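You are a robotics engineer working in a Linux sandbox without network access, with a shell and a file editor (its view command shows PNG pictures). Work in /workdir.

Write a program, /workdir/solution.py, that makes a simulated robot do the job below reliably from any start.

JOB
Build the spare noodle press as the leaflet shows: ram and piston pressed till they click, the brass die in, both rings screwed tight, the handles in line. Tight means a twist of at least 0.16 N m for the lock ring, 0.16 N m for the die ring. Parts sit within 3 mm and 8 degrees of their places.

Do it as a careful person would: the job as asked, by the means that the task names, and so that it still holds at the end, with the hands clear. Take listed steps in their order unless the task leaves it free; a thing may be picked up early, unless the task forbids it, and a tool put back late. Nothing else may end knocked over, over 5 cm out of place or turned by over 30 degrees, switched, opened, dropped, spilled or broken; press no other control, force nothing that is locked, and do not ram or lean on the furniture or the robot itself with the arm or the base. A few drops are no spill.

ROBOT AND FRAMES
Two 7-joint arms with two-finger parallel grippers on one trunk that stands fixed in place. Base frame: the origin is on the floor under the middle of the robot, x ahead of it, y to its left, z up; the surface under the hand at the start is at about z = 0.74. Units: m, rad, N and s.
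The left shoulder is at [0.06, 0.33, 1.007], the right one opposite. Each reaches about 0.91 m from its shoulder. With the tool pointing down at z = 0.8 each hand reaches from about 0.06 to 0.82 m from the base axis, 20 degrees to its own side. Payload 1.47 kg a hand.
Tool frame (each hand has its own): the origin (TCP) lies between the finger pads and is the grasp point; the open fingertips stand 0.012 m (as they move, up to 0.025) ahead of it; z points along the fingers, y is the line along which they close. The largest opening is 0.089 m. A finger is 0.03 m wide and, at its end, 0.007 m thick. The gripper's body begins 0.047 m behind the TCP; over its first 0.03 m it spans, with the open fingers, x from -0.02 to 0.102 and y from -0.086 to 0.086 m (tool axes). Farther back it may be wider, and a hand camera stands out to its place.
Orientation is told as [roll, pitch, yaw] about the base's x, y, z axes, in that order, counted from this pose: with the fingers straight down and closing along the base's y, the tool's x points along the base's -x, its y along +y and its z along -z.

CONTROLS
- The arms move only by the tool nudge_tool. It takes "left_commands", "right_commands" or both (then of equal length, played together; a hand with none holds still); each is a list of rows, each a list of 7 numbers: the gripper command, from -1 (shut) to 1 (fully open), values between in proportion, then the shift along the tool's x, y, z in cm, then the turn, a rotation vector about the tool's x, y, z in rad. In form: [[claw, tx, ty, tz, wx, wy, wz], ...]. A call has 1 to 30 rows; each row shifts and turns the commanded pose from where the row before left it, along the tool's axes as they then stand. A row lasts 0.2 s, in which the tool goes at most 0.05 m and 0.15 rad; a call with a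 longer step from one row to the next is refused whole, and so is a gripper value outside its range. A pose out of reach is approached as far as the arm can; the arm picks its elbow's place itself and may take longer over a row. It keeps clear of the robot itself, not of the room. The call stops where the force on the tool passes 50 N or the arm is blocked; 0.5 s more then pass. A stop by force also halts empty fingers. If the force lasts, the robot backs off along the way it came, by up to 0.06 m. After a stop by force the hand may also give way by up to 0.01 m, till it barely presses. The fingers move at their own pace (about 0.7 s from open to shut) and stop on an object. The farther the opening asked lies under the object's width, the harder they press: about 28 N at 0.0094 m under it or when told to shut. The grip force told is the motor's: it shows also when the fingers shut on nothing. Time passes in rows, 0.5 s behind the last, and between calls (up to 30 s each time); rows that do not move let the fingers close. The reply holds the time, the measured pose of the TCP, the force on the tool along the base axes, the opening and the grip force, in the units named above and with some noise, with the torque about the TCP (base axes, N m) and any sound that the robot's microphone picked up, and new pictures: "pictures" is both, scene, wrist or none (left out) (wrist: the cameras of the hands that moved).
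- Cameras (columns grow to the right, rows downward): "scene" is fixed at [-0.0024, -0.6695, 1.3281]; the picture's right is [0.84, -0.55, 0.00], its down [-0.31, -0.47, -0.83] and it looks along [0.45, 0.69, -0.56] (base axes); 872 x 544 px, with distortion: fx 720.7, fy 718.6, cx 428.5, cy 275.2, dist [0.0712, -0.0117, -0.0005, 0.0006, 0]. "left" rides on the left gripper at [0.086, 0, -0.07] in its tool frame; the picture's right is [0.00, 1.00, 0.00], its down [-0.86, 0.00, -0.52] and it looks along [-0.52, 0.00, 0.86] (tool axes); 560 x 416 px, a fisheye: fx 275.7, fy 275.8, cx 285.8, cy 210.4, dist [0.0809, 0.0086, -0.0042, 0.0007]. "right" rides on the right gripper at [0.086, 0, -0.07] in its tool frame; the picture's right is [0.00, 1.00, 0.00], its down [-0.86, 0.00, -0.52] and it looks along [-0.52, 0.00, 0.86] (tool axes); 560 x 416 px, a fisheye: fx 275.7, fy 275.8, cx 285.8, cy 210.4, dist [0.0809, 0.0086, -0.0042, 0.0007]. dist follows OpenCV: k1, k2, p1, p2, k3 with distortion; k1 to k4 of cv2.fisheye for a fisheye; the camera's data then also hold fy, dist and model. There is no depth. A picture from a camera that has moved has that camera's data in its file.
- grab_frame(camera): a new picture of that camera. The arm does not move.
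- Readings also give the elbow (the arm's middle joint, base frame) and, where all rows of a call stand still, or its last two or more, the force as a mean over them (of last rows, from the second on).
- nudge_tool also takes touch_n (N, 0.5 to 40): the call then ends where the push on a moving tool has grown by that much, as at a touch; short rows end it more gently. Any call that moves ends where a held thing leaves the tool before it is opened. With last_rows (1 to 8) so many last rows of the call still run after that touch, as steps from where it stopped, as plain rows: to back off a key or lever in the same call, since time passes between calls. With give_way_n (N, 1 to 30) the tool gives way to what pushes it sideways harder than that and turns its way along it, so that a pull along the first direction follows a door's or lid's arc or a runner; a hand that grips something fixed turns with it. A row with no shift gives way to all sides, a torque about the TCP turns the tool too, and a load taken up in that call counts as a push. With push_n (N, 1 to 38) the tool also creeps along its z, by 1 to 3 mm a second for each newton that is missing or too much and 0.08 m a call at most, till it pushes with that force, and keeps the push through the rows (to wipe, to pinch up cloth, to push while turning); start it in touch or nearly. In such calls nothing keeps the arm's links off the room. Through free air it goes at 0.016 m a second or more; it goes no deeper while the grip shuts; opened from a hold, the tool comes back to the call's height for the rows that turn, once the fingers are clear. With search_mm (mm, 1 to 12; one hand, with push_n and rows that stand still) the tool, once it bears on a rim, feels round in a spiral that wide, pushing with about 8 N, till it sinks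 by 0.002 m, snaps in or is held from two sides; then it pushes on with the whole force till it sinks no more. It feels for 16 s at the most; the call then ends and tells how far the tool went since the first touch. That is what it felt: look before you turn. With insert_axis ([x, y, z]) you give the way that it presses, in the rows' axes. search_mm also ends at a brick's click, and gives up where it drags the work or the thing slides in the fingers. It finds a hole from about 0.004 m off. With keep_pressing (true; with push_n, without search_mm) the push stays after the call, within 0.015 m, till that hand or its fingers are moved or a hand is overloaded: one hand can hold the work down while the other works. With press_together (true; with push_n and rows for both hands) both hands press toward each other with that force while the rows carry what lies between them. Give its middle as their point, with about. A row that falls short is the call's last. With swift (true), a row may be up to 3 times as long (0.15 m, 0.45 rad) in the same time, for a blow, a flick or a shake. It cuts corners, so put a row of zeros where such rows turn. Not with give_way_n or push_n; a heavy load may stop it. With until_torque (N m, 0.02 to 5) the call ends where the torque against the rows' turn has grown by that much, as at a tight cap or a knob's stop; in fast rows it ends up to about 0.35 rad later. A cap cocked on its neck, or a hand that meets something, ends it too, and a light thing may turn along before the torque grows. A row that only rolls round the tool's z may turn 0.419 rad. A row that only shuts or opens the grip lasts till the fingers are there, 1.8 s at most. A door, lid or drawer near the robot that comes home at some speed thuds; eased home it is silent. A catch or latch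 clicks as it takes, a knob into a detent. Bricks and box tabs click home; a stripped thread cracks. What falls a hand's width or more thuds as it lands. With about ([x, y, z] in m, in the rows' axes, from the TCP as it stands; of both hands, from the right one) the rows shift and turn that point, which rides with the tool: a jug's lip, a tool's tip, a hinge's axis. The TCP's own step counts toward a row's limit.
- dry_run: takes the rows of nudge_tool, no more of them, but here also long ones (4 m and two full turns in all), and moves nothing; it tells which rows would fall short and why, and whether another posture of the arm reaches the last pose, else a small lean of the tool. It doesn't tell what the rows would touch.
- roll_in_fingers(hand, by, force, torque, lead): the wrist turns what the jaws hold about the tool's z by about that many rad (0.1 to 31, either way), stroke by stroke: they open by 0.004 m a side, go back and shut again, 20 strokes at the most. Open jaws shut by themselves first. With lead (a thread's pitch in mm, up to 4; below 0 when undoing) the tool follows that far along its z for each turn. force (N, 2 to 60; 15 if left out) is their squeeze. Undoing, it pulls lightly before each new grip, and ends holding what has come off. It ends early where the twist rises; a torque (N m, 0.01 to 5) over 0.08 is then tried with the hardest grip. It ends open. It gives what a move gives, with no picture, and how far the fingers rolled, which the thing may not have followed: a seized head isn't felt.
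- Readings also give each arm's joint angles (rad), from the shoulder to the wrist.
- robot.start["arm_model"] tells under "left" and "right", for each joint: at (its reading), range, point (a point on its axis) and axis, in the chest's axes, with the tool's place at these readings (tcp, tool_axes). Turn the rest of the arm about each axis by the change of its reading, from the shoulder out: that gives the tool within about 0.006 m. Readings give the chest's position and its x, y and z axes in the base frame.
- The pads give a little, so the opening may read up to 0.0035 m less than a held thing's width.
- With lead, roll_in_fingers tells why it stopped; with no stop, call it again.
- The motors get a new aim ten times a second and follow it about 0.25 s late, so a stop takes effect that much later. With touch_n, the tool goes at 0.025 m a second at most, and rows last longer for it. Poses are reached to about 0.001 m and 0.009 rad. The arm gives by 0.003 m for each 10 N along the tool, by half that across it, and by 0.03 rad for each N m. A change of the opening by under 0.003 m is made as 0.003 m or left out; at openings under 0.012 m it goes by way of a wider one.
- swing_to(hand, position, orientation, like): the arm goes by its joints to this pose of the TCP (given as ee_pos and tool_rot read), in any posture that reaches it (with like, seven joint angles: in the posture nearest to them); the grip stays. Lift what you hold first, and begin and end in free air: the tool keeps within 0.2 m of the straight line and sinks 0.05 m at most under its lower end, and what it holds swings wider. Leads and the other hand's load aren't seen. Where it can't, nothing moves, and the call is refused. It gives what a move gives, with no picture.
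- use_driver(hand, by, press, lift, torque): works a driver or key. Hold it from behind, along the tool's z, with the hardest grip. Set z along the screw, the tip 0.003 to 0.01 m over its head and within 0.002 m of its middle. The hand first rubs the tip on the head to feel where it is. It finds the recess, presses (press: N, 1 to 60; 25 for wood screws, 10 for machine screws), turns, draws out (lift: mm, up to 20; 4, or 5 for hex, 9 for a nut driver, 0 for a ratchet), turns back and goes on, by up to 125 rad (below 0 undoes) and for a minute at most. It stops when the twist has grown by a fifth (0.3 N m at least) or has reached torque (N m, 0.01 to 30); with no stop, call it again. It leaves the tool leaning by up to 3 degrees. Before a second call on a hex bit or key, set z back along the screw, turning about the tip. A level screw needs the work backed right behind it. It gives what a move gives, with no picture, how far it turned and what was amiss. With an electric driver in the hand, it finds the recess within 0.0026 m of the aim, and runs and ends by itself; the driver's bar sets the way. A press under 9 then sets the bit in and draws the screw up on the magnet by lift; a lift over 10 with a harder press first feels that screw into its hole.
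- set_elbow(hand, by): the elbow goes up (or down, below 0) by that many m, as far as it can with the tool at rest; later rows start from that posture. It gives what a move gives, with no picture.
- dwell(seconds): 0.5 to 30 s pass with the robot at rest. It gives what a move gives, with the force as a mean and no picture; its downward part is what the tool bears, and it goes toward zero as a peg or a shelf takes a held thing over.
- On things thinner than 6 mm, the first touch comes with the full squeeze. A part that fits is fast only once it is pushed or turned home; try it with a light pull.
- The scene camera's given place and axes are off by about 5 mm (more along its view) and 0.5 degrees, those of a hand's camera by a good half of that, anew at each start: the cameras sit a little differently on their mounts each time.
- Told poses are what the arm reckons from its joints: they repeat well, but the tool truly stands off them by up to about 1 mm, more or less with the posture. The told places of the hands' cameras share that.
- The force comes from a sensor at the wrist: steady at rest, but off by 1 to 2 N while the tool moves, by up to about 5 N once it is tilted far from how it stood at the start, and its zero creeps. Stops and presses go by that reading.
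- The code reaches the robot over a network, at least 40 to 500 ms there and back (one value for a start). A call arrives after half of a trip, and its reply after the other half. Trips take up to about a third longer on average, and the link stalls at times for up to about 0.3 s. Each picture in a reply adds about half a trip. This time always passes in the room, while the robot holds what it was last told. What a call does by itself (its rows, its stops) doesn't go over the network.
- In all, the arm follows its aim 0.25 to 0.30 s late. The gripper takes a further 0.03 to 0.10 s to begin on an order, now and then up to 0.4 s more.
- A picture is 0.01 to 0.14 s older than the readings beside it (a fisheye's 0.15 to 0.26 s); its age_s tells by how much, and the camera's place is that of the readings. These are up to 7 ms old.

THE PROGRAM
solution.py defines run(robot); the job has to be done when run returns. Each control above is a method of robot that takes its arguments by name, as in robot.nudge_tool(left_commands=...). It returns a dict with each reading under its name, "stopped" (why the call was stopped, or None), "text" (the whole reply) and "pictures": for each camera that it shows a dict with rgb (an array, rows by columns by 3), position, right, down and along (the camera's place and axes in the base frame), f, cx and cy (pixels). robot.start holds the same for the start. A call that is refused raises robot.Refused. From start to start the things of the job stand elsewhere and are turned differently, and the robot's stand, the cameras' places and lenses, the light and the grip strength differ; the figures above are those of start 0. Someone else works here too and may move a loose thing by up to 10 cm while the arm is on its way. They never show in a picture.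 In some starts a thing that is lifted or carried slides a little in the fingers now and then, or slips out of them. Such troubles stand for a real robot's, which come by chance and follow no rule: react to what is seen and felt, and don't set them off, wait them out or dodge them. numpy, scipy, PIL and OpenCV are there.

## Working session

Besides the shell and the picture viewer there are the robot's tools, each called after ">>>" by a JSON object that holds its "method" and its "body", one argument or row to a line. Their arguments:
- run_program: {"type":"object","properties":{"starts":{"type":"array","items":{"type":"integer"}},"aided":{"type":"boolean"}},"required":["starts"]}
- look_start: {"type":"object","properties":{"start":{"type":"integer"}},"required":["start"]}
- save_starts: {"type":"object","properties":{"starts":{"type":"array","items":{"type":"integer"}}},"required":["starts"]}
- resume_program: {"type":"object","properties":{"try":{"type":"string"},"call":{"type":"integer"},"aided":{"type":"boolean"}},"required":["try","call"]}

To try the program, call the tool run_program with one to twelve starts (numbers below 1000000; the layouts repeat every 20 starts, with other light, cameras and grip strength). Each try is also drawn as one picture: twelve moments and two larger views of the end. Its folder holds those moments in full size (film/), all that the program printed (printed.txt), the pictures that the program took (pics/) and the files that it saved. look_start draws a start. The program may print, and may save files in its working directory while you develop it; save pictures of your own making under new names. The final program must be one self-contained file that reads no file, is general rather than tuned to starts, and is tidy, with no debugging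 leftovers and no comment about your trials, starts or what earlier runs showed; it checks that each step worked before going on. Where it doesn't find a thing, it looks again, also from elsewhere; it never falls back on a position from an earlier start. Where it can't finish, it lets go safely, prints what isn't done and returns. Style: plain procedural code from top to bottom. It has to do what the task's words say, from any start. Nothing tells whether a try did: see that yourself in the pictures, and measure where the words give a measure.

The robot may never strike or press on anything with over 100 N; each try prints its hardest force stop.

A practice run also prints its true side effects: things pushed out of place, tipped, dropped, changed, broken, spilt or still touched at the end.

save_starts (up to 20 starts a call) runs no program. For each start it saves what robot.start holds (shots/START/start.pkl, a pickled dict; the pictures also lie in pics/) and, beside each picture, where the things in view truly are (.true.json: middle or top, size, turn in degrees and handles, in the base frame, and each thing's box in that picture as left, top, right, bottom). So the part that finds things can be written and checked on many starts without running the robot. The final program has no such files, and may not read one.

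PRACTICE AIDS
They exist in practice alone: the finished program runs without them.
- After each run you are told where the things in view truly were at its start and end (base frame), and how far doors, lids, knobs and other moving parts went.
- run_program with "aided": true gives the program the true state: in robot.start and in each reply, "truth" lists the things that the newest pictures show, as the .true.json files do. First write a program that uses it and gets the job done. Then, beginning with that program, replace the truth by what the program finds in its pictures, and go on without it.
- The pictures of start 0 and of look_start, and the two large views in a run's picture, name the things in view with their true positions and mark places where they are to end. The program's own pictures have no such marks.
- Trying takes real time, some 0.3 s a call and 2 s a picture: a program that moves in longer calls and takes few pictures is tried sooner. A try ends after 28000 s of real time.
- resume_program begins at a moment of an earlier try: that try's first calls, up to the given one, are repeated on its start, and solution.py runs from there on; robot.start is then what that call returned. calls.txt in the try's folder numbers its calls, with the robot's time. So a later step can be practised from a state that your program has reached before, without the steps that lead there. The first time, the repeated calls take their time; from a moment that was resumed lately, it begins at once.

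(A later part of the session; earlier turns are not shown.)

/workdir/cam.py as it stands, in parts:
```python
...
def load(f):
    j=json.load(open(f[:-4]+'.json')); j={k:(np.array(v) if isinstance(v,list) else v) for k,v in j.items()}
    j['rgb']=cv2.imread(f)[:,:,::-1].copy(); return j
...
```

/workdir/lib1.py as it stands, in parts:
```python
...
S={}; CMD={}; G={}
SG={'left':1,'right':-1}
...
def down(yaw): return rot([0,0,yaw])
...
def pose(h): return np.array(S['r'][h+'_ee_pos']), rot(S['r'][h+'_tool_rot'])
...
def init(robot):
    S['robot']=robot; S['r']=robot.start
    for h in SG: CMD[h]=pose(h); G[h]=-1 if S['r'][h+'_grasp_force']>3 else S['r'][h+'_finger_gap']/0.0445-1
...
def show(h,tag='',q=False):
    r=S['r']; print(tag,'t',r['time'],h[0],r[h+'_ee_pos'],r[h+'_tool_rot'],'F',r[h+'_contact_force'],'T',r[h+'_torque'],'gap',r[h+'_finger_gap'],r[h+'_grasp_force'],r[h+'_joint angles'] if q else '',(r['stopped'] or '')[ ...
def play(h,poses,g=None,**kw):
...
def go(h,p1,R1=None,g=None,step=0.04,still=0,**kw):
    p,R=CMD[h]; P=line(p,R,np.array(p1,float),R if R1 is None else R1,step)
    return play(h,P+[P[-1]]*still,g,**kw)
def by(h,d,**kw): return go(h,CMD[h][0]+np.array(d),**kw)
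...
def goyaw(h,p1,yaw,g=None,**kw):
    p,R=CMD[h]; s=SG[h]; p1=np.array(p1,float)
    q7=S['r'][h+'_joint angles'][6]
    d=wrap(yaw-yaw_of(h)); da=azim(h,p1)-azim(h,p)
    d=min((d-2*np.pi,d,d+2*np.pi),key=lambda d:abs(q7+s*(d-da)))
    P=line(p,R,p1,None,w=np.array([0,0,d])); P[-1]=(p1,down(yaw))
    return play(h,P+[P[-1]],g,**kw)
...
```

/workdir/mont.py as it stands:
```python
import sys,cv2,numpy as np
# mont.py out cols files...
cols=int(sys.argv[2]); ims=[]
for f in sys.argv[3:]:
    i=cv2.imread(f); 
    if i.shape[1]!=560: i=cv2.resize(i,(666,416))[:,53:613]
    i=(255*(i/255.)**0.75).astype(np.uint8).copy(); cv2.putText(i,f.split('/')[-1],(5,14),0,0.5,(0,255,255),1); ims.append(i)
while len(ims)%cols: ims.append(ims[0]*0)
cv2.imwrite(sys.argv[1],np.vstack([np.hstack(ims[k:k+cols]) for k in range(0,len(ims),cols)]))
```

View /tmp/m.png

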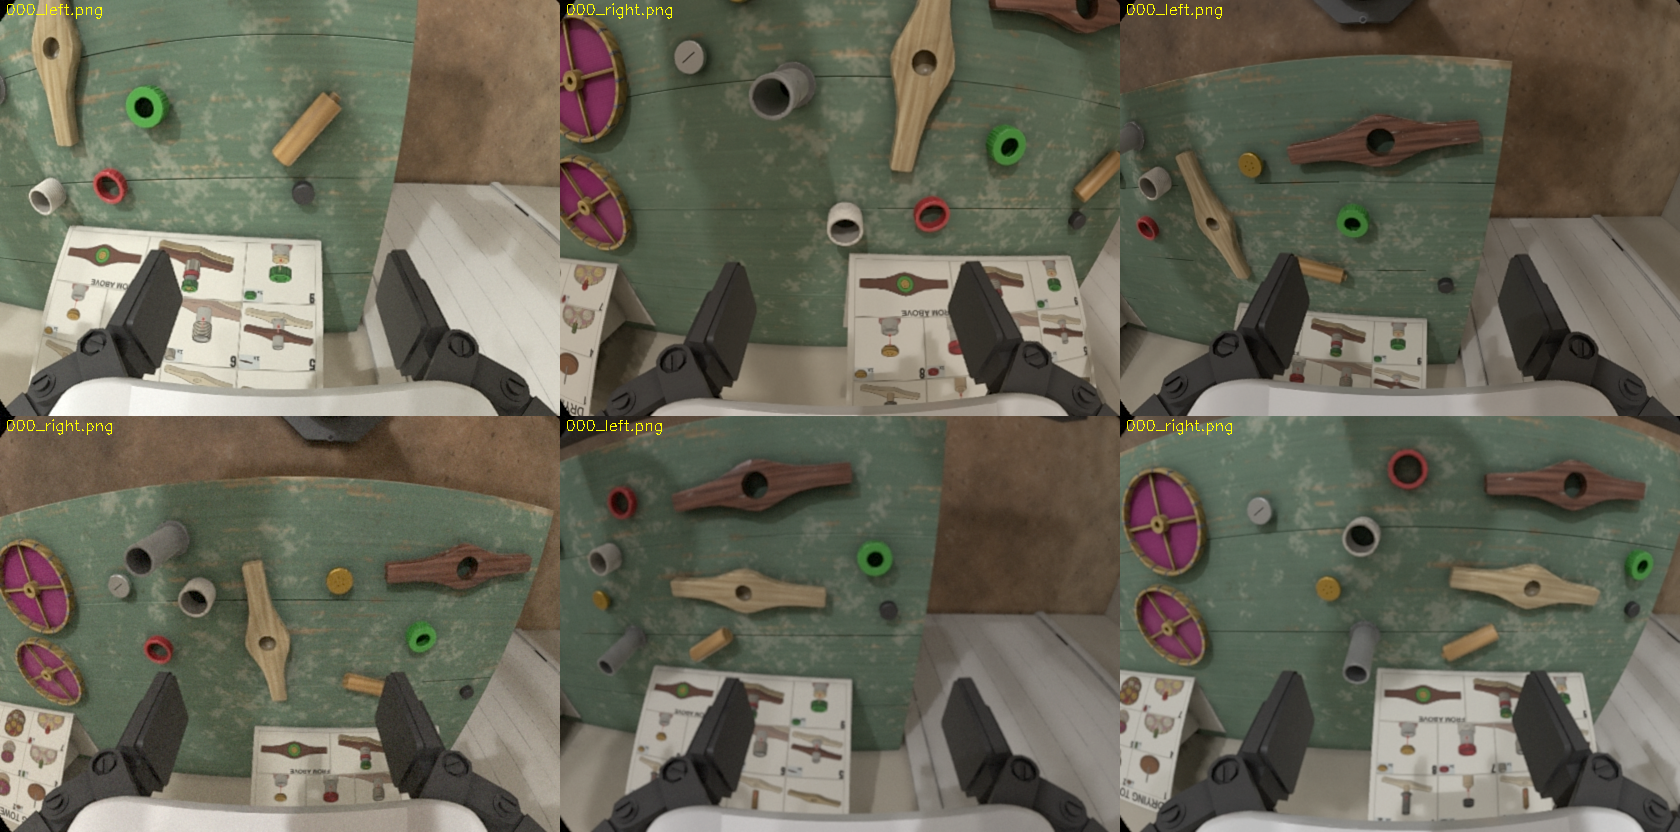

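```bash
cd /workdir && for d in runs/*; do echo $d $(ls $d/pics 2>/dev/null | grep png | tr '\n' ' '); done | cut -c1-600; python - <<'E'
import pickle,numpy as np
d=pickle.load(open('shots/0/start.pkl','rb'))
print(d['arm_model']['left'])
print(d.keys())
print(d['pictures']['left'].keys())
E
```

```text
runs/002_start1 000_left.png 000_right.png 000_scene.png
runs/003_start0 000_left.png 000_right.png 000_scene.png 002_left.png 003_left.png 005_left.png 006_left.png 007_left.png 008_left.png 010_left.png 011_left.png 012_left.png
runs/004_start0 000_left.png 000_right.png 000_scene.png 002_left.png 003_left.png 005_left.png 006_left.png 007_left.png 009_left.png 010_left.png 011_left.png 013_left.png 014_left.png 019_right.png 021_right.png 024_right.png 026_right.png 029_right.png 031_right.png 034_right.png 036_right.png 039_right.png 041_right.png
runs/005_start0 000_left.png 000_right.png 000_scene.png 023_right.png 033_right.png 043_right.png 052_right.png 062_right.png
runs/006_start0 000_left.png 000_right.png 000_scene.png 004_left.png 007_left.png 013_right.png 013_scene.png 014_right.png 014_scene.png 016_left.png 016_scene.png 019_right.png 019_scene.png 020_right.png 043_right.png 043_scene.png
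runs/007_start0 057_scene.png 062_left.png 065_left.png 067_left.png 067_scene.png 068_left.png 089_left.png 089_scene.png 090_scene.png
runs/008_start0 091_left.png 091_scene.png 096_right.png 099_right.png 101_right.png 101_scene.png 102_right.png 107_right.png 107_scene.png 108_scene.png 112_left.png 116_left.png 117_scene.png 118_left.png 118_scene.png 119_left.png 119_scene.png 120_scene.png 128_left.png 128_scene.png 129_left.png 129_scene.png 130_scene.png
runs/009_start0 115_left.png 118_left.png 120_scene.png 121_left.png 121_scene.png 122_left.png 122_scene.png 123_scene.png 126_scene.png 127_left.png 127_scene.png 128_left.png 128_scene.png 129_left.png 129_scene.png 130_scene.png 134_right.png 138_right.png 139_right.png 139_scene.png 140_right.png 140_scene.png 143_scene.png 145_right.png 145_scene.png 146_scene.png 149_right.png 152_right.png 153_right.png 153_scene.png 154_right.png 154_scene.png 157_scene.png
runs/010_start0 163_scene.png 165_scene.png 167_scene.png 169_scene.png 171_scene.png 173_scene.png
runs/011_start0 176_scene.png 183_scene.png 185_scene.png 187_scene.png 194_scene.png 196_scene.png 198_scene.png 205_scene.png 207_scene.png 209_scene.png
runs/012_start0 212_scene.png 214_scene.png 220_left.png 220_scene.png
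runs/013_start0 229_scene.png 235_right.png 238_right.png 239_right.png 239_scene.png 240_right.png 240_scene.png 243_scene.png 250_right.png 250_scene.png 251_scene.png 254_right.png 257_right.png 258_right.png 258_scene.png 259_right.png 259_scene.png 262_scene.png 264_left.png 264_scene.png 267_scene.png 274_scene.png 281_scene.png 288_scene.png 290_scene.png 292_scene.png 294_scene.png 296_scene.png 298_scene.png 300_scene.png 302_scene.png 304_scene.png
runs/014_start0 312_scene.png 321_scene.png 324_scene.png
runs/015_start0 177_scene.png 183_left.png 183_scene.png 185_scene.png 188_scene.png 194_scene.png 200_scene.png 205_scene.png 210_scene.png 215_scene.png 217_scene.png 219_scene.png 221_scene.png 223_scene.png 225_scene.png 227_scene.png 229_scene.png 231_scene.png 233_scene.png 235_scene.png 237_scene.png 239_scene.png 242_scene.png
{'at': [1.62979, -0.46618, -1.19974, 2.07136, -0.45309, 1.28037, -2.53369], 'range': [[-3.05433, 3.05433], [-2.02458, 2.05949], [-3.05433, 3.05433], [-0.05236, 3.15905], [-3.05433, 3.05433], [-1.65806, 3.10669], [-3.05433, 3.05433]], 'point': [[0.06, 0.33, 0.0], [0.06, 0.33, 0.0], [0.0678, 0.4615, 0.2617], [0.1156, 0.4416, 0.2703], [0.4207, 0.2706, 0.2392], [0.4207, 0.2706, 0.2392], [0.4832, 0.2272, 0.1423]], 'axis': [[0.0, 0.0, -1.0], [0.9983, -0.059, 0.0], [-0.0265, -0.4487, -0.8933], [0.4111, 0.8096, -0.4189], [-0.7867, 0.5473, 0.2858], [0.5713, 0.8208, 0.0007], [-0.0009, -0.0002, 1.0]], 'slides': [False, False, False, False, False, False, False], 'tcp': [0.4833, 0.2272, -0.0075], 'tool_axes': [[-1.0, 0.0001, -0.0009], [0.0001, 1.0, 0.0002], [0.0009, 0.0002, -1.0]]}
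dict_keys(['stopped', 'text', 'time', 'left_ee_pos', 'left_tool_rot', 'left_contact_force', 'left_torque', 'left_finger_gap', 'left_grasp_force', 'left_joint angles', 'left_elbow', 'right_ee_pos', 'right_tool_rot', 'right_contact_force', 'right_torque', 'right_finger_gap', 'right_grasp_force', 'right_joint angles', 'right_elbow', 'chest position', 'chest axes', 'pictures', 'arm_model'])
dict_keys(['position', 'right', 'down', 'along', 'f', 'cx', 'cy', 'fy', 'dist', 'model', 'age_s', 'rgb'])
```

```bash
cd /workdir/runs && python ../mont.py /tmp/m.png 3 006_start0/pics/019_right.png 007_start0/pics/067_left.png 008_start0/pics/101_right.png 009_start0/pics/121_left.png 009_start0/pics/139_right.png 009_start0/pics/153_right.png 013_start0/pics/239_right.png 013_start0/pics/258_right.png 015_start0/pics/183_left.png
```

```text
(no output)
```

View /tmp/m.png

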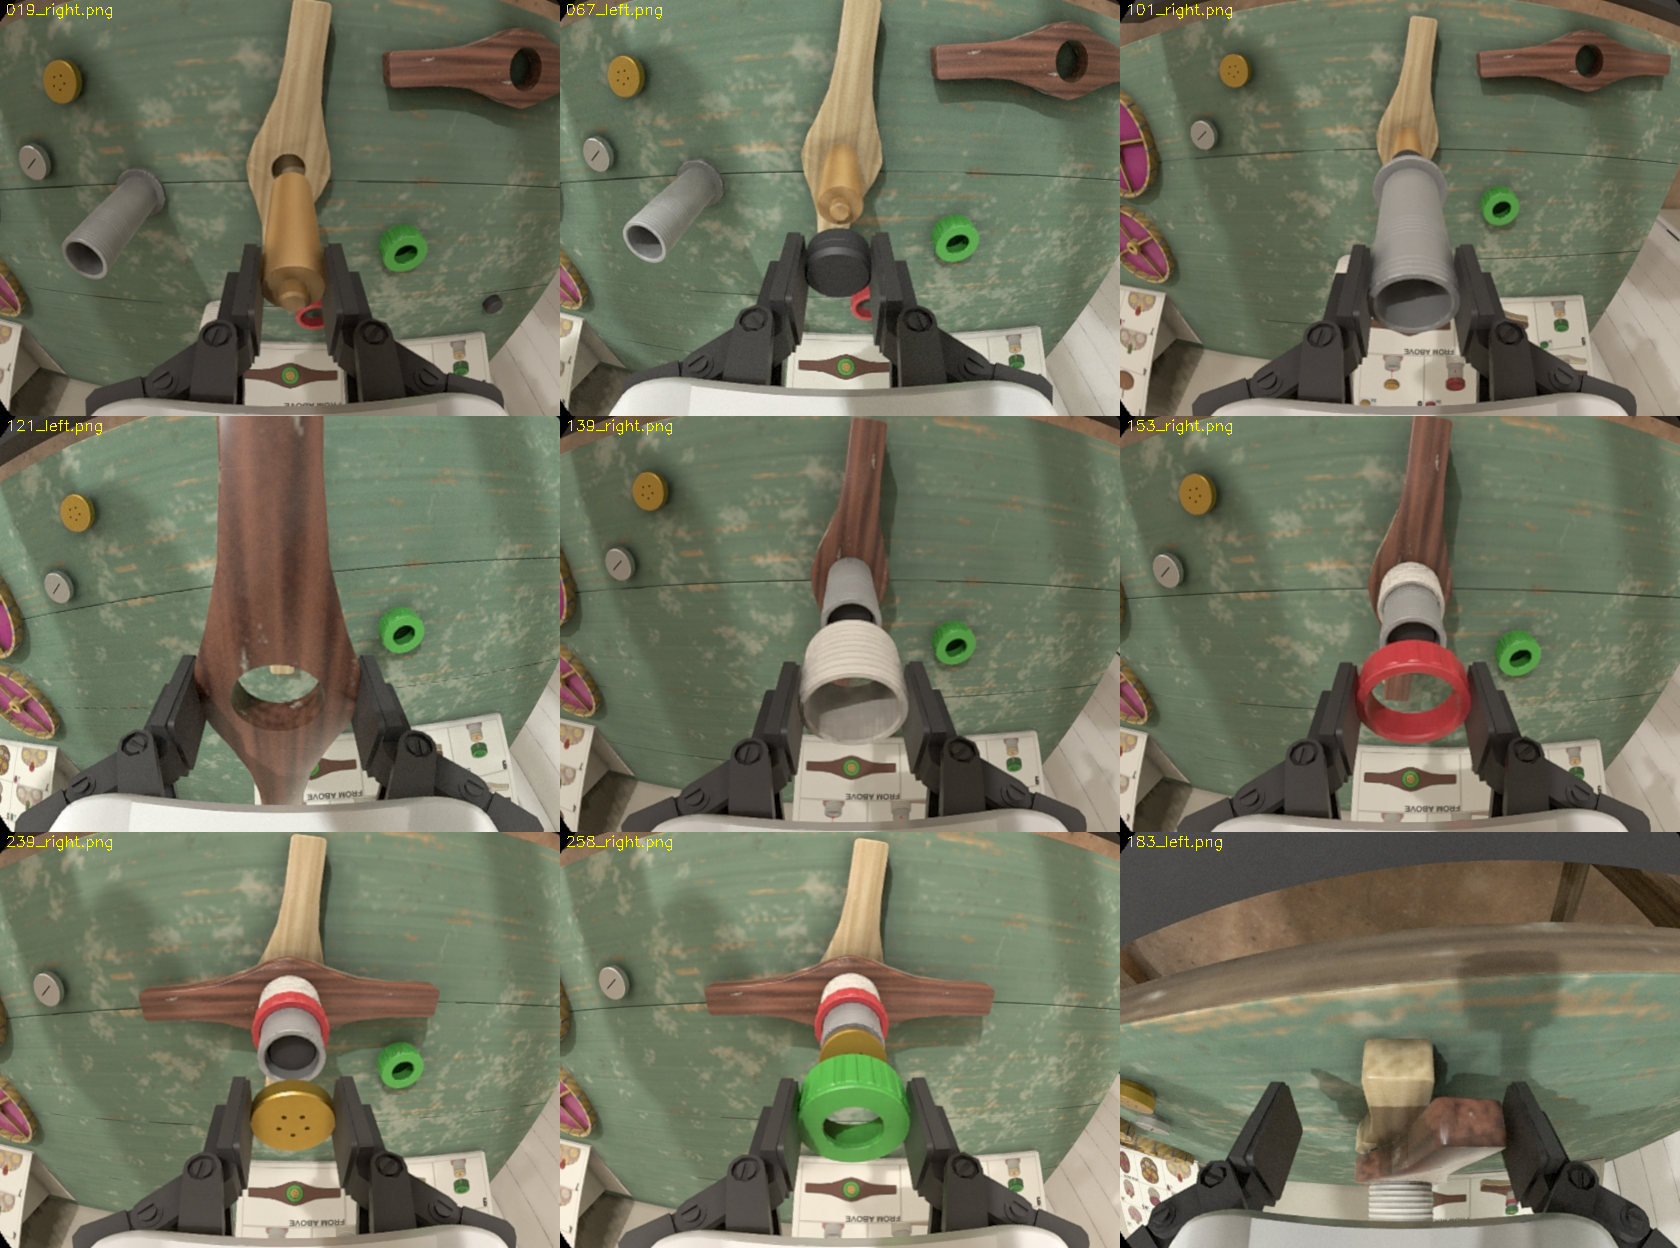

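```bash
cd /workdir && cat > lay2.py <<'E'
import json,pickle
import numpy as np
SH={'left':np.array([.06,.33]),'right':np.array([.06,-.33])}
def things(s):
    T={}
    for c in ['scene','left','right']:
        for t in json.load(open(f'shots/{s}/pics/000_{c}.true.json'))['things']: T[t['name']]=t
    return T
def discs(t):
    c=np.array(t['centre'][:2]); a=np.radians(t['yaw']); u=np.array([np.cos(a),np.sin(a)]); v=np.array([-u[1],u[0]])
    if 'handle' in t['name']:
        x=np.linspace(-.12,.12,25); return np.c_[c+x[:,None]*u,np.interp(abs(x),[0,.02,.03,.057,.085,.13],[.034,.03,.026,.017,.014,.014])]
    if 'ram' in t['name']:
        x=np.linspace(-.04,.04,9); return np.c_[c+x[:,None]*v,x*0+.015]
    if 'leaflet' in t['name']:
        X,Y=np.meshgrid(np.linspace(-.2,.2,41),np.linspace(-.0865,.0865,9)); return np.c_[c+X.reshape(-1,1)*u+Y.reshape(-1,1)*v,X.ravel()*0+.01]
    return np.array([[*c,t['size'][0]/2]])
if __name__=='__main__':
  for s in range(20):
    T=things(s); out=''
    for n,t in T.items():
        if any(k in n for k in('leaflet','rack','slotted','spacer')): continue
        d=min(np.linalg.norm(np.array(t['centre'][:2])-v) for v in SH.values())
        if d>0.64: out+=' %s %.3f'%(n,d)
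    P=T['pale wooden handle']; O=np.vstack([discs(t) for n,t in T.items() if t is not P])
    d0=max(np.linalg.norm(np.array(P['centre'][:2])-v) for v in SH.values())
    best=(9,)
    for x in np.arange(.28,.62,.01):
        for y in np.arange(-.25,.25,.01):
            d=max(np.linalg.norm([x,y]-v) for v in SH.values())
            if d>best[0]: continue
            for a in range(0,180,10):
                D=discs({'name':'handle','centre':[x,y,0],'yaw':a})
                if D[:,0].min()<.23: continue
                cl=(np.linalg.norm(D[:,None,:2]-O[None,:,:2],axis=2)-D[:,None,2]-O[None,:,2]).min()
                if cl>.025: best=(round(d,3),round(x,2),round(y,2),a); break
    names=list(T); mg=9
    for i,a in enumerate(names):
        for b in names[:i]:
            D,E=discs(T[a]),discs(T[b]); g=(np.linalg.norm(D[:,None,:2]-E[None,:,:2],axis=2)-D[:,None,2]-E[None,:,2]).min()
            if g<mg: mg,pr=g,(a,b)
    print(s,'pale',P['centre'][:2],P['yaw'],round(d0,3),'->',best,'|',out,'| mingap %.3f'%mg,pr, 'leaflet' in T)
E
python lay2.py
```

```text
0 pale [0.356, -0.057] 173.0 0.487 -> (np.float64(0.433), np.float64(0.34), np.float64(0.0), 70) |  | mingap 0.033 ('piston head', 'wooden ram') True
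1 pale [0.527, -0.168] 164.0 0.683 -> (np.float64(0.397), np.float64(0.28), np.float64(0.0), 70) |  | mingap 0.040 ('brass noodle die', 'ribbed sleeve') True
2 pale [0.461, 0.082] 166.0 0.575 -> (np.float64(0.458), np.float64(0.33), np.float64(0.04), 140) |  | mingap 0.035 ('die ring', 'piston head') True
3 pale [0.592, -0.19] 8.0 0.744 -> (np.float64(0.397), np.float64(0.28), np.float64(0.0), 70) |  wooden ram 0.708 piston head 0.680 | mingap 0.040 ('ribbed sleeve', 'pipe barrel') False
4 pale [0.488, -0.108] 91.0 0.612 -> (np.float64(0.474), np.float64(0.28), np.float64(-0.09), 90) |  | mingap 0.050 ('piston head', 'pale wooden handle') True
5 pale [0.561, -0.213] 93.0 0.739 -> (np.float64(0.405), np.float64(0.28), np.float64(-0.01), 100) |  brass noodle die 0.647 piston head 0.695 die ring 0.679 | mingap 0.041 ('slotted ribbon die', 'lock ring') False
6 pale [0.53, 0.03] -90.0 0.592 -> (np.float64(0.397), np.float64(0.28), np.float64(0.0), 70) |  pipe barrel 0.648 wooden ram 0.724 die ring 0.641 | mingap 0.031 ('die ring', 'pale wooden handle') False
7 pale [0.349, -0.159] 176.0 0.568 -> (np.float64(0.397), np.float64(0.28), np.float64(0.0), 70) |  | mingap 0.022 ('pipe barrel', 'pale wooden handle') True
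8 pale [0.46, -0.066] 84.0 0.563 -> (np.float64(0.467), np.float64(0.39), np.float64(0.0), 110) |  | mingap 0.034 ('leaflet', 'wooden ram') True
9 pale [0.542, -0.238] 86.0 0.745 -> (np.float64(0.444), np.float64(0.32), np.float64(-0.03), 60) |  | mingap 0.047 ('lock ring', 'pale wooden handle') True
10 pale [0.447, 0.015] -100.0 0.518 -> (np.float64(0.468), np.float64(0.37), np.float64(0.02), 0) |  | mingap 0.037 ('ribbed sleeve', 'pipe barrel') True
11 pale [0.558, -0.225] -9.0 0.746 -> (np.float64(0.457), np.float64(0.28), np.float64(-0.07), 100) |  | mingap 0.039 ('ribbed sleeve', 'dark wooden handle') False
12 pale [0.529, -0.096] 4.0 0.634 -> (np.float64(0.502), np.float64(0.43), np.float64(0.01), 90) |  | mingap 0.037 ('dark wooden handle', 'pale wooden handle') False
13 pale [0.505, -0.004] -76.0 0.556 -> (np.float64(0.397), np.float64(0.28), np.float64(0.0), 70) |  | mingap 0.033 ('leaflet', 'die ring') True
14 pale [0.394, -0.191] 5.0 0.619 -> (np.float64(0.488), np.float64(0.41), np.float64(-0.01), 90) |  | mingap 0.037 ('lock ring', 'ribbed sleeve') False
15 pale [0.653, 0.017] -90.0 0.687 -> (np.float64(0.452), np.float64(0.32), np.float64(0.04), 130) |  pale wooden handle 0.671 | mingap 0.038 ('wooden ram', 'pale wooden handle') True
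16 pale [0.397, -0.039] -100.0 0.5 -> (np.float64(0.453), np.float64(0.37), np.float64(0.0), 70) |  | mingap 0.031 ('leaflet', 'piston head') True
17 pale [0.479, -0.053] -17.0 0.568 -> (np.float64(0.439), np.float64(0.35), np.float64(0.0), 60) |  wooden ram 0.667 | mingap 0.038 ('wooden ram', 'pale wooden handle') False
18 pale [0.41, -0.088] -13.0 0.545 -> (np.float64(0.447), np.float64(0.35), np.float64(-0.01), 0) |  | mingap 0.040 ('brass noodle die', 'ribbed sleeve') True
19 pale [0.411, -0.227] 89.0 0.658 -> (np.float64(0.397), np.float64(0.28), np.float64(0.0), 70) |  | mingap 0.036 ('ribbed sleeve', 'pale wooden handle') False
```

```bash
mkdir -p /workdir/dev && cd /workdir/dev && cat > col1.py <<'E'
import pickle
def shot(h,tag,D):
    r=S['r']; D.append(dict(tag=tag,hand=h,pos=pose(h)[0],R=pose(h)[1],cmd=CMD[h],pic=r['pictures'][h],truth=r.get('truth'),q=r[h+'_joint angles'],gap=r[h+'_finger_gap']))
def run(robot):
    init(robot); D=[]
    for h,s in SG.items():
        by(h,[0,0,max(0,1.05-CMD[h][0][2])])
    goyaw('right',[0.3,-0.47,1.05],-1.0,g=1)
    for h,s in SG.items():
        for x,y,z,a in [(0.58,0.24,1.05,0),(0.36,0.24,1.05,0),(0.44,0.16,1.05,60),(0.44,0.16,1.05,150),(0.44,0.16,1.05,240),
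                        (0.44,0.16,0.90,240),(0.44,0.16,0.90,150),(0.44,0.16,0.90,60)]:
            goyaw(h,[x,s*y,z],s*np.radians(a)); play(h,[CMD[h]]*1,pictures='wrist'); shot(h,'s',D); show(h,'s',1)
        goyaw(h,[0.44,s*0.16,0.93],s*np.radians(150))
        for w in [(0,0.45,0),(0.45,0,0),(0,-0.45,0),(-0.45,0,0)]:
            go(h,[0.44,s*0.16,0.93],down(s*np.radians(150))@Rot.from_rotvec(w).as_matrix(),still=2,pictures='wrist'); shot(h,'t',D); show(h,'t',1)
        go(h,[0.44,s*0.16,1.0],down(s*np.radians(150)))
        goyaw(h,[0.3,s*0.47,1.05],s*1.0); show(h,'park',1)
    pickle.dump(D,open('data.pkl','wb'))
E
cat ../lib1.py col1.py > ../solution.py
```

```text
(no output)
```

>>> {"method": "run_program", "body": {
  "starts": [20,23],
  "aided": true
}}

```text
start 20: the program ran to its end; ended at 93 s after 49 calls; force stops 0; side effects: none; picture: runs/016_start20/film.png
truly, at the start (base frame, m): pale wooden handle middle [0.356, -0.057, 0.749], turned 173.0 degrees; pipe barrel middle [0.383, -0.202, 0.792], turned -29.0 degrees; dark wooden handle middle [0.255, 0.147, 0.749], turned 98.0 degrees; ribbed sleeve middle [0.562, -0.142, 0.759], turned -156.0 degrees; brass noodle die middle [0.268, -0.254, 0.747], turned -145.0 degrees; wooden ram middle [0.48, 0.257, 0.754], turned -130.0 degrees; piston head middle [0.569, 0.254, 0.748], turned -175.0 degrees; lock ring middle [0.554, -0.021, 0.748], turned -175.0 degrees; die ring middle [0.447, 0.066, 0.751], turned 157.0 degrees; leaflet middle [0.735, 0.068, 0.873], turned -93.0 degrees; slotted ribbon die middle [0.34, -0.32, 0.747], turned -60.0 degrees
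truly, at the end (base frame, m): pale wooden handle middle [0.356, -0.057, 0.749], turned 173.0 degrees; pipe barrel middle [0.383, -0.202, 0.792], turned -29.0 degrees; dark wooden handle middle [0.255, 0.147, 0.749], turned 98.0 degrees; ribbed sleeve middle [0.562, -0.142, 0.759], turned -156.0 degrees; brass noodle die middle [0.268, -0.254, 0.747], turned -145.0 degrees; wooden ram middle [0.48, 0.257, 0.754], turned -130.0 degrees; piston head middle [0.569, 0.254, 0.748], turned -175.0 degrees; lock ring middle [0.554, -0.021, 0.748], turned -175.0 degrees; die ring middle [0.447, 0.066, 0.751], turned 157.0 degrees; pink mesh rack middle [0.335, -0.515, 0.75], turned -90.0 degrees; slotted ribbon die middle [0.34, -0.32, 0.747], turned -60.0 degrees; bamboo spacer middle [0.28, -0.7, 0.757], turned -90.0 degrees; pink mesh rack middle [0.535, -0.585, 0.75], turned -70.0 degrees
407, 0.1606, 0.9301] [0.45, -0.003, 2.621] F [-0.4, -0.4, 0.1] T [0.06, -0.05, 0.01] gap 0.0888 0.1 [0.424, -0.033, -0.216, 2.211, 0.461, 1.154, -0.541]  
park t 47.9 l [0.2995, 0.4702, 1.0499] [0.002, 0.004, 0.997] F [0.3, -0.3, -0.3] T [0.04, 0.04, 0.0] gap 0.0888 0.0 [0.531, -0.983, -0.648, 2.358, -0.525, 1.648, -2.056]  
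s t 51.6 r [0.58, -0.2399, 1.0495] [0.0, -0.002, 0.002] F [0.4, 0.0, -0.2] T [0.0, 0.06, 0.0] gap 0.0888 0.1 [0.745, 0.204, -0.648, 1.6, 0.126, 1.379, -3.06]  
s t 54.5 r [0.3605, -0.2406, 1.0491] [0.002, -0.002, 0.002] F [0.6, 0.0, 0.4] T [0.0, 0.08, 0.0] gap 0.0888 0.1 [0.784, -0.62, -0.368, 2.318, -0.213, 1.414, -2.63]  
s t 57.8 r [0.4397, -0.1598, 1.0498] [0.001, -0.004, -1.046] F [0.3, 0.3, 0.7] T [-0.05, 0.05, -0.01] gap 0.0888 0.0 [0.665, -0.222, -0.216, 2.032, -0.052, 1.325, -1.63]  
s t 61.9 r [0.4397, -0.1598, 1.0497] [0.0, 0.0, -2.613] F [0.4, 0.3, -0.2] T [-0.05, 0.07, 0.0] gap 0.0888 0.0 [0.496, -0.215, -0.068, 2.032, -0.014, 1.325, -0.094]  
s t 65.9 r [0.4399, -0.1603, 1.0492] [-0.002, 0.0, 2.096] F [0.4, 0.4, 0.2] T [-0.06, 0.06, -0.01] gap 0.0888 0.0 [0.332, -0.216, 0.08, 2.032, 0.017, 1.323, 1.45]  
s t 68.4 r [0.4396, -0.1602, 0.8998] [-0.002, 0.0, 2.096] F [0.4, 0.4, 0.1] T [-0.06, 0.06, 0.0] gap 0.0888 0.1 [0.321, -0.093, 0.098, 2.349, 0.012, 0.883, 1.456]  
s t 72.5 r [0.4397, -0.1599, 0.8995] [0.0, -0.002, -2.616] F [0.7, 0.2, 0.1] T [-0.03, 0.1, 0.0] gap 0.0888 0.0 [0.38, -0.089, 0.04, 2.346, 0.003, 0.885, -0.106]  
s t 76.5 r [0.4397, -0.1599, 0.8995] [0.002, -0.002, -1.044] F [0.3, -0.1, 0.4] T [0.02, 0.05, 0.0] gap 0.0888 0.0 [0.438, -0.091, -0.017, 2.349, -0.003, 0.881, -1.674]  
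t t 81.6 r [0.44, -0.1597, 0.9291] [-0.002, 0.452, -2.622] F [0.7, -0.1, 0.1] T [0.01, 0.1, 0.03] gap 0.0888 0.0 [0.475, -0.382, -0.065, 2.714, 0.077, 0.363, -0.178]  
t t 83.7 r [0.4398, -0.1599, 0.9299] [-0.45, 0.0, -2.62] F [0.6, 0.1, 0.0] T [-0.01, 0.08, 0.04] gap 0.0888 0.1 [0.572, -0.038, -0.36, 2.217, 0.456, 1.148, -0.539]  
t t 85.8 r [0.4401, -0.1602, 0.9295] [-0.003, -0.445, -2.616] F [0.2, 0.6, -0.2] T [-0.08, 0.05, 0.02] gap 0.0888 0.2 [0.679, 0.23, -0.262, 1.848, 0.012, 1.515, -0.117]  
t t 87.8 r [0.4397, -0.16, 0.9298] [0.45, 0.003, -2.613] F [0.4, 0.4, 0.1] T [-0.04, 0.06, -0.04] gap 0.0888 0.0 [0.801, -0.103, -0.164, 2.302, -0.539, 1.059, 0.408]  
park t 92.5 r [0.3003, -0.4702, 1.0491] [0.004, 0.0, -0.997] F [0.5, 0.4, 0.4] T [-0.06, 0.08, -0.01] gap 0.0888 0.0 [0.754, -1.14, -0.712, 2.34, -0.649, 1.772, -1.89]

start 23: the program ran to its end; ended at 92 s after 49 calls; force stops 0; side effects: none; picture: runs/016_start23/film.png
truly, at the start (base frame, m): pale wooden handle middle [0.592, -0.19, 0.749], turned 8.0 degrees; pipe barrel middle [0.426, -0.321, 0.792], turned 21.0 degrees; dark wooden handle middle [0.459, 0.111, 0.749], turned -83.0 degrees; ribbed sleeve middle [0.509, -0.29, 0.759], turned -75.0 degrees; brass noodle die middle [0.489, -0.085, 0.747], turned -158.0 degrees; wooden ram middle [0.69, -0.008, 0.754], turned 161.0 degrees; piston head middle [0.731, 0.221, 0.748], turned -61.0 degrees; lock ring middle [0.613, -0.382, 0.748], turned 114.0 degrees; die ring middle [0.585, 0.065, 0.751], turned -8.0 degrees
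truly, at the end (base frame, m): pale wooden handle middle [0.592, -0.19, 0.749], turned 8.0 degrees; pipe barrel middle [0.426, -0.321, 0.792], turned 21.0 degrees; dark wooden handle middle [0.459, 0.111, 0.749], turned -83.0 degrees; ribbed sleeve middle [0.509, -0.29, 0.759], turned -75.0 degrees; brass noodle die middle [0.489, -0.085, 0.747], turned -158.0 degrees; wooden ram middle [0.69, -0.008, 0.754], turned 161.0 degrees; piston head middle [0.731, 0.221, 0.748], turned -61.0 degrees; lock ring middle [0.613, -0.382, 0.748], turned 114.0 degrees; die ring middle [0.585, 0.065, 0.751], turned -8.0 degrees; slotted ribbon die middle [0.49, -0.42, 0.747], turned -60.0 degrees; pink mesh rack middle [0.485, -0.615, 0.75], turned -90.0 degrees
16] F [0.5, -0.6, 0.5] T [0.1, 0.05, -0.05] gap 0.0887 0.1 [-0.225, -0.037, 0.428, 2.211, 0.482, 1.164, -0.562]  
park t 47.8 l [0.2998, 0.4704, 1.0502] [0.002, 0.002, 1.0] F [0.5, -0.1, -0.1] T [0.01, 0.07, 0.0] gap 0.0887 0.1 [-0.04, -0.749, -0.339, 2.389, -0.229, 1.477, -2.412]  
s t 51.5 r [0.5798, -0.2401, 1.0504] [0.0, 0.003, -0.002] F [-0.2, -0.5, -0.4] T [0.09, -0.02, 0.0] gap 0.0887 0.1 [0.747, 0.208, -0.651, 1.592, 0.127, 1.389, -3.058]  
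s t 54.5 r [0.3601, -0.2406, 1.0505] [-0.002, 0.003, -0.002] F [-0.4, -0.1, 0.1] T [0.01, -0.05, 0.0] gap 0.0887 0.1 [0.789, -0.618, -0.37, 2.309, -0.213, 1.424, -2.625]  
s t 57.8 r [0.4394, -0.1605, 1.0507] [0.0, -0.002, -1.049] F [-0.1, 0.2, -0.2] T [-0.03, -0.01, 0.01] gap 0.0887 0.0 [0.668, -0.222, -0.222, 2.028, -0.052, 1.33, -1.627]  
s t 61.8 r [0.4397, -0.1602, 1.051] [-0.003, -0.004, -2.616] F [0.3, 0.0, 0.3] T [-0.01, 0.06, 0.0] gap 0.0887 0.0 [0.501, -0.211, -0.073, 2.023, -0.012, 1.333, -0.093]  
s t 65.9 r [0.4396, -0.1607, 1.0508] [0.003, -0.003, 2.094] F [0.1, 0.0, -0.3] T [0.0, 0.03, 0.0] gap 0.0887 0.2 [0.339, -0.215, 0.072, 2.026, 0.017, 1.332, 1.452]  
s t 68.3 r [0.4392, -0.1606, 0.9009] [0.003, -0.001, 2.094] F [-0.3, -0.6, -0.2] T [0.09, -0.03, 0.01] gap 0.0887 0.1 [0.328, -0.093, 0.089, 2.346, 0.014, 0.892, 1.457]  
s t 72.4 r [0.4394, -0.1605, 0.9008] [0.003, -0.002, -2.621] F [-0.1, -0.1, -0.2] T [0.02, -0.01, 0.01] gap 0.0887 0.0 [0.387, -0.093, 0.035, 2.346, -0.002, 0.888, -0.098]  
s t 76.4 r [0.4394, -0.1605, 0.9007] [0.0, -0.002, -1.051] F [0.2, 0.1, 0.2] T [-0.01, 0.05, 0.0] gap 0.0887 0.0 [0.445, -0.093, -0.023, 2.347, -0.005, 0.887, -1.667]  
t t 81.5 r [0.4396, -0.16, 0.9307] [-0.005, 0.452, -2.618] F [-0.2, -0.1, 0.1] T [0.0, -0.02, -0.02] gap 0.0887 0.1 [0.492, -0.389, -0.086, 2.712, 0.065, 0.37, -0.175]  
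t t 83.5 r [0.4395, -0.1609, 0.9304] [-0.45, 0.002, -2.621] F [-0.5, -0.3, 0.2] T [0.04, -0.05, -0.04] gap 0.0887 0.0 [0.588, -0.044, -0.379, 2.22, 0.456, 1.147, -0.539]  
t t 85.6 r [0.4398, -0.1608, 0.9308] [-0.004, -0.452, -2.618] F [0.2, 0.0, 0.1] T [0.0, 0.02, 0.02] gap 0.0887 0.0 [0.693, 0.234, -0.279, 1.841, 0.016, 1.525, -0.12]  
t t 87.6 r [0.4394, -0.1602, 0.9309] [0.452, -0.003, -2.618] F [-0.1, -0.2, 0.0] T [0.0, -0.02, 0.03] gap 0.0887 0.1 [0.82, -0.099, -0.18, 2.292, -0.536, 1.073, 0.408]  
park t 92.3 r [0.2997, -0.4705, 1.0511] [0.004, 0.0, -0.998] F [-0.2, 0.0, -0.2] T [0.01, -0.04, 0.0] gap 0.0887 0.0 [0.763, -1.143, -0.71, 2.334, -0.651, 1.782, -1.883]
```

```bash
cd /workdir/dev && sed -i "s/; show(h,'[a-z]*',1)//" col1.py && cat ../lib1.py col1.py > ../solution.py && ls -la ../runs/016_start20 | head -20
```

```text
total 18132
drwxr-xr-x  4 agent agent     4096 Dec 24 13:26 .
drwxr-xr-x 18 agent agent     4096 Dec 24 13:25 ..
-rw-r--r--  1 agent agent     1013 Jan  1  1970 calls.txt
-rw-r--r--  1 agent agent 16839168 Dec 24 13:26 data.pkl
drwxr-xr-x  2 agent agent     4096 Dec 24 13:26 film
-rw-r--r--  1 agent agent  1685031 Jan  1  1970 film.png
drwxr-xr-x  2 agent agent     4096 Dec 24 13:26 pics
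-rw-r--r--  1 agent agent     4363 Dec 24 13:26 printed.txt
-rw-r--r--  1 agent agent     5587 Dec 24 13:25 solution.py
```

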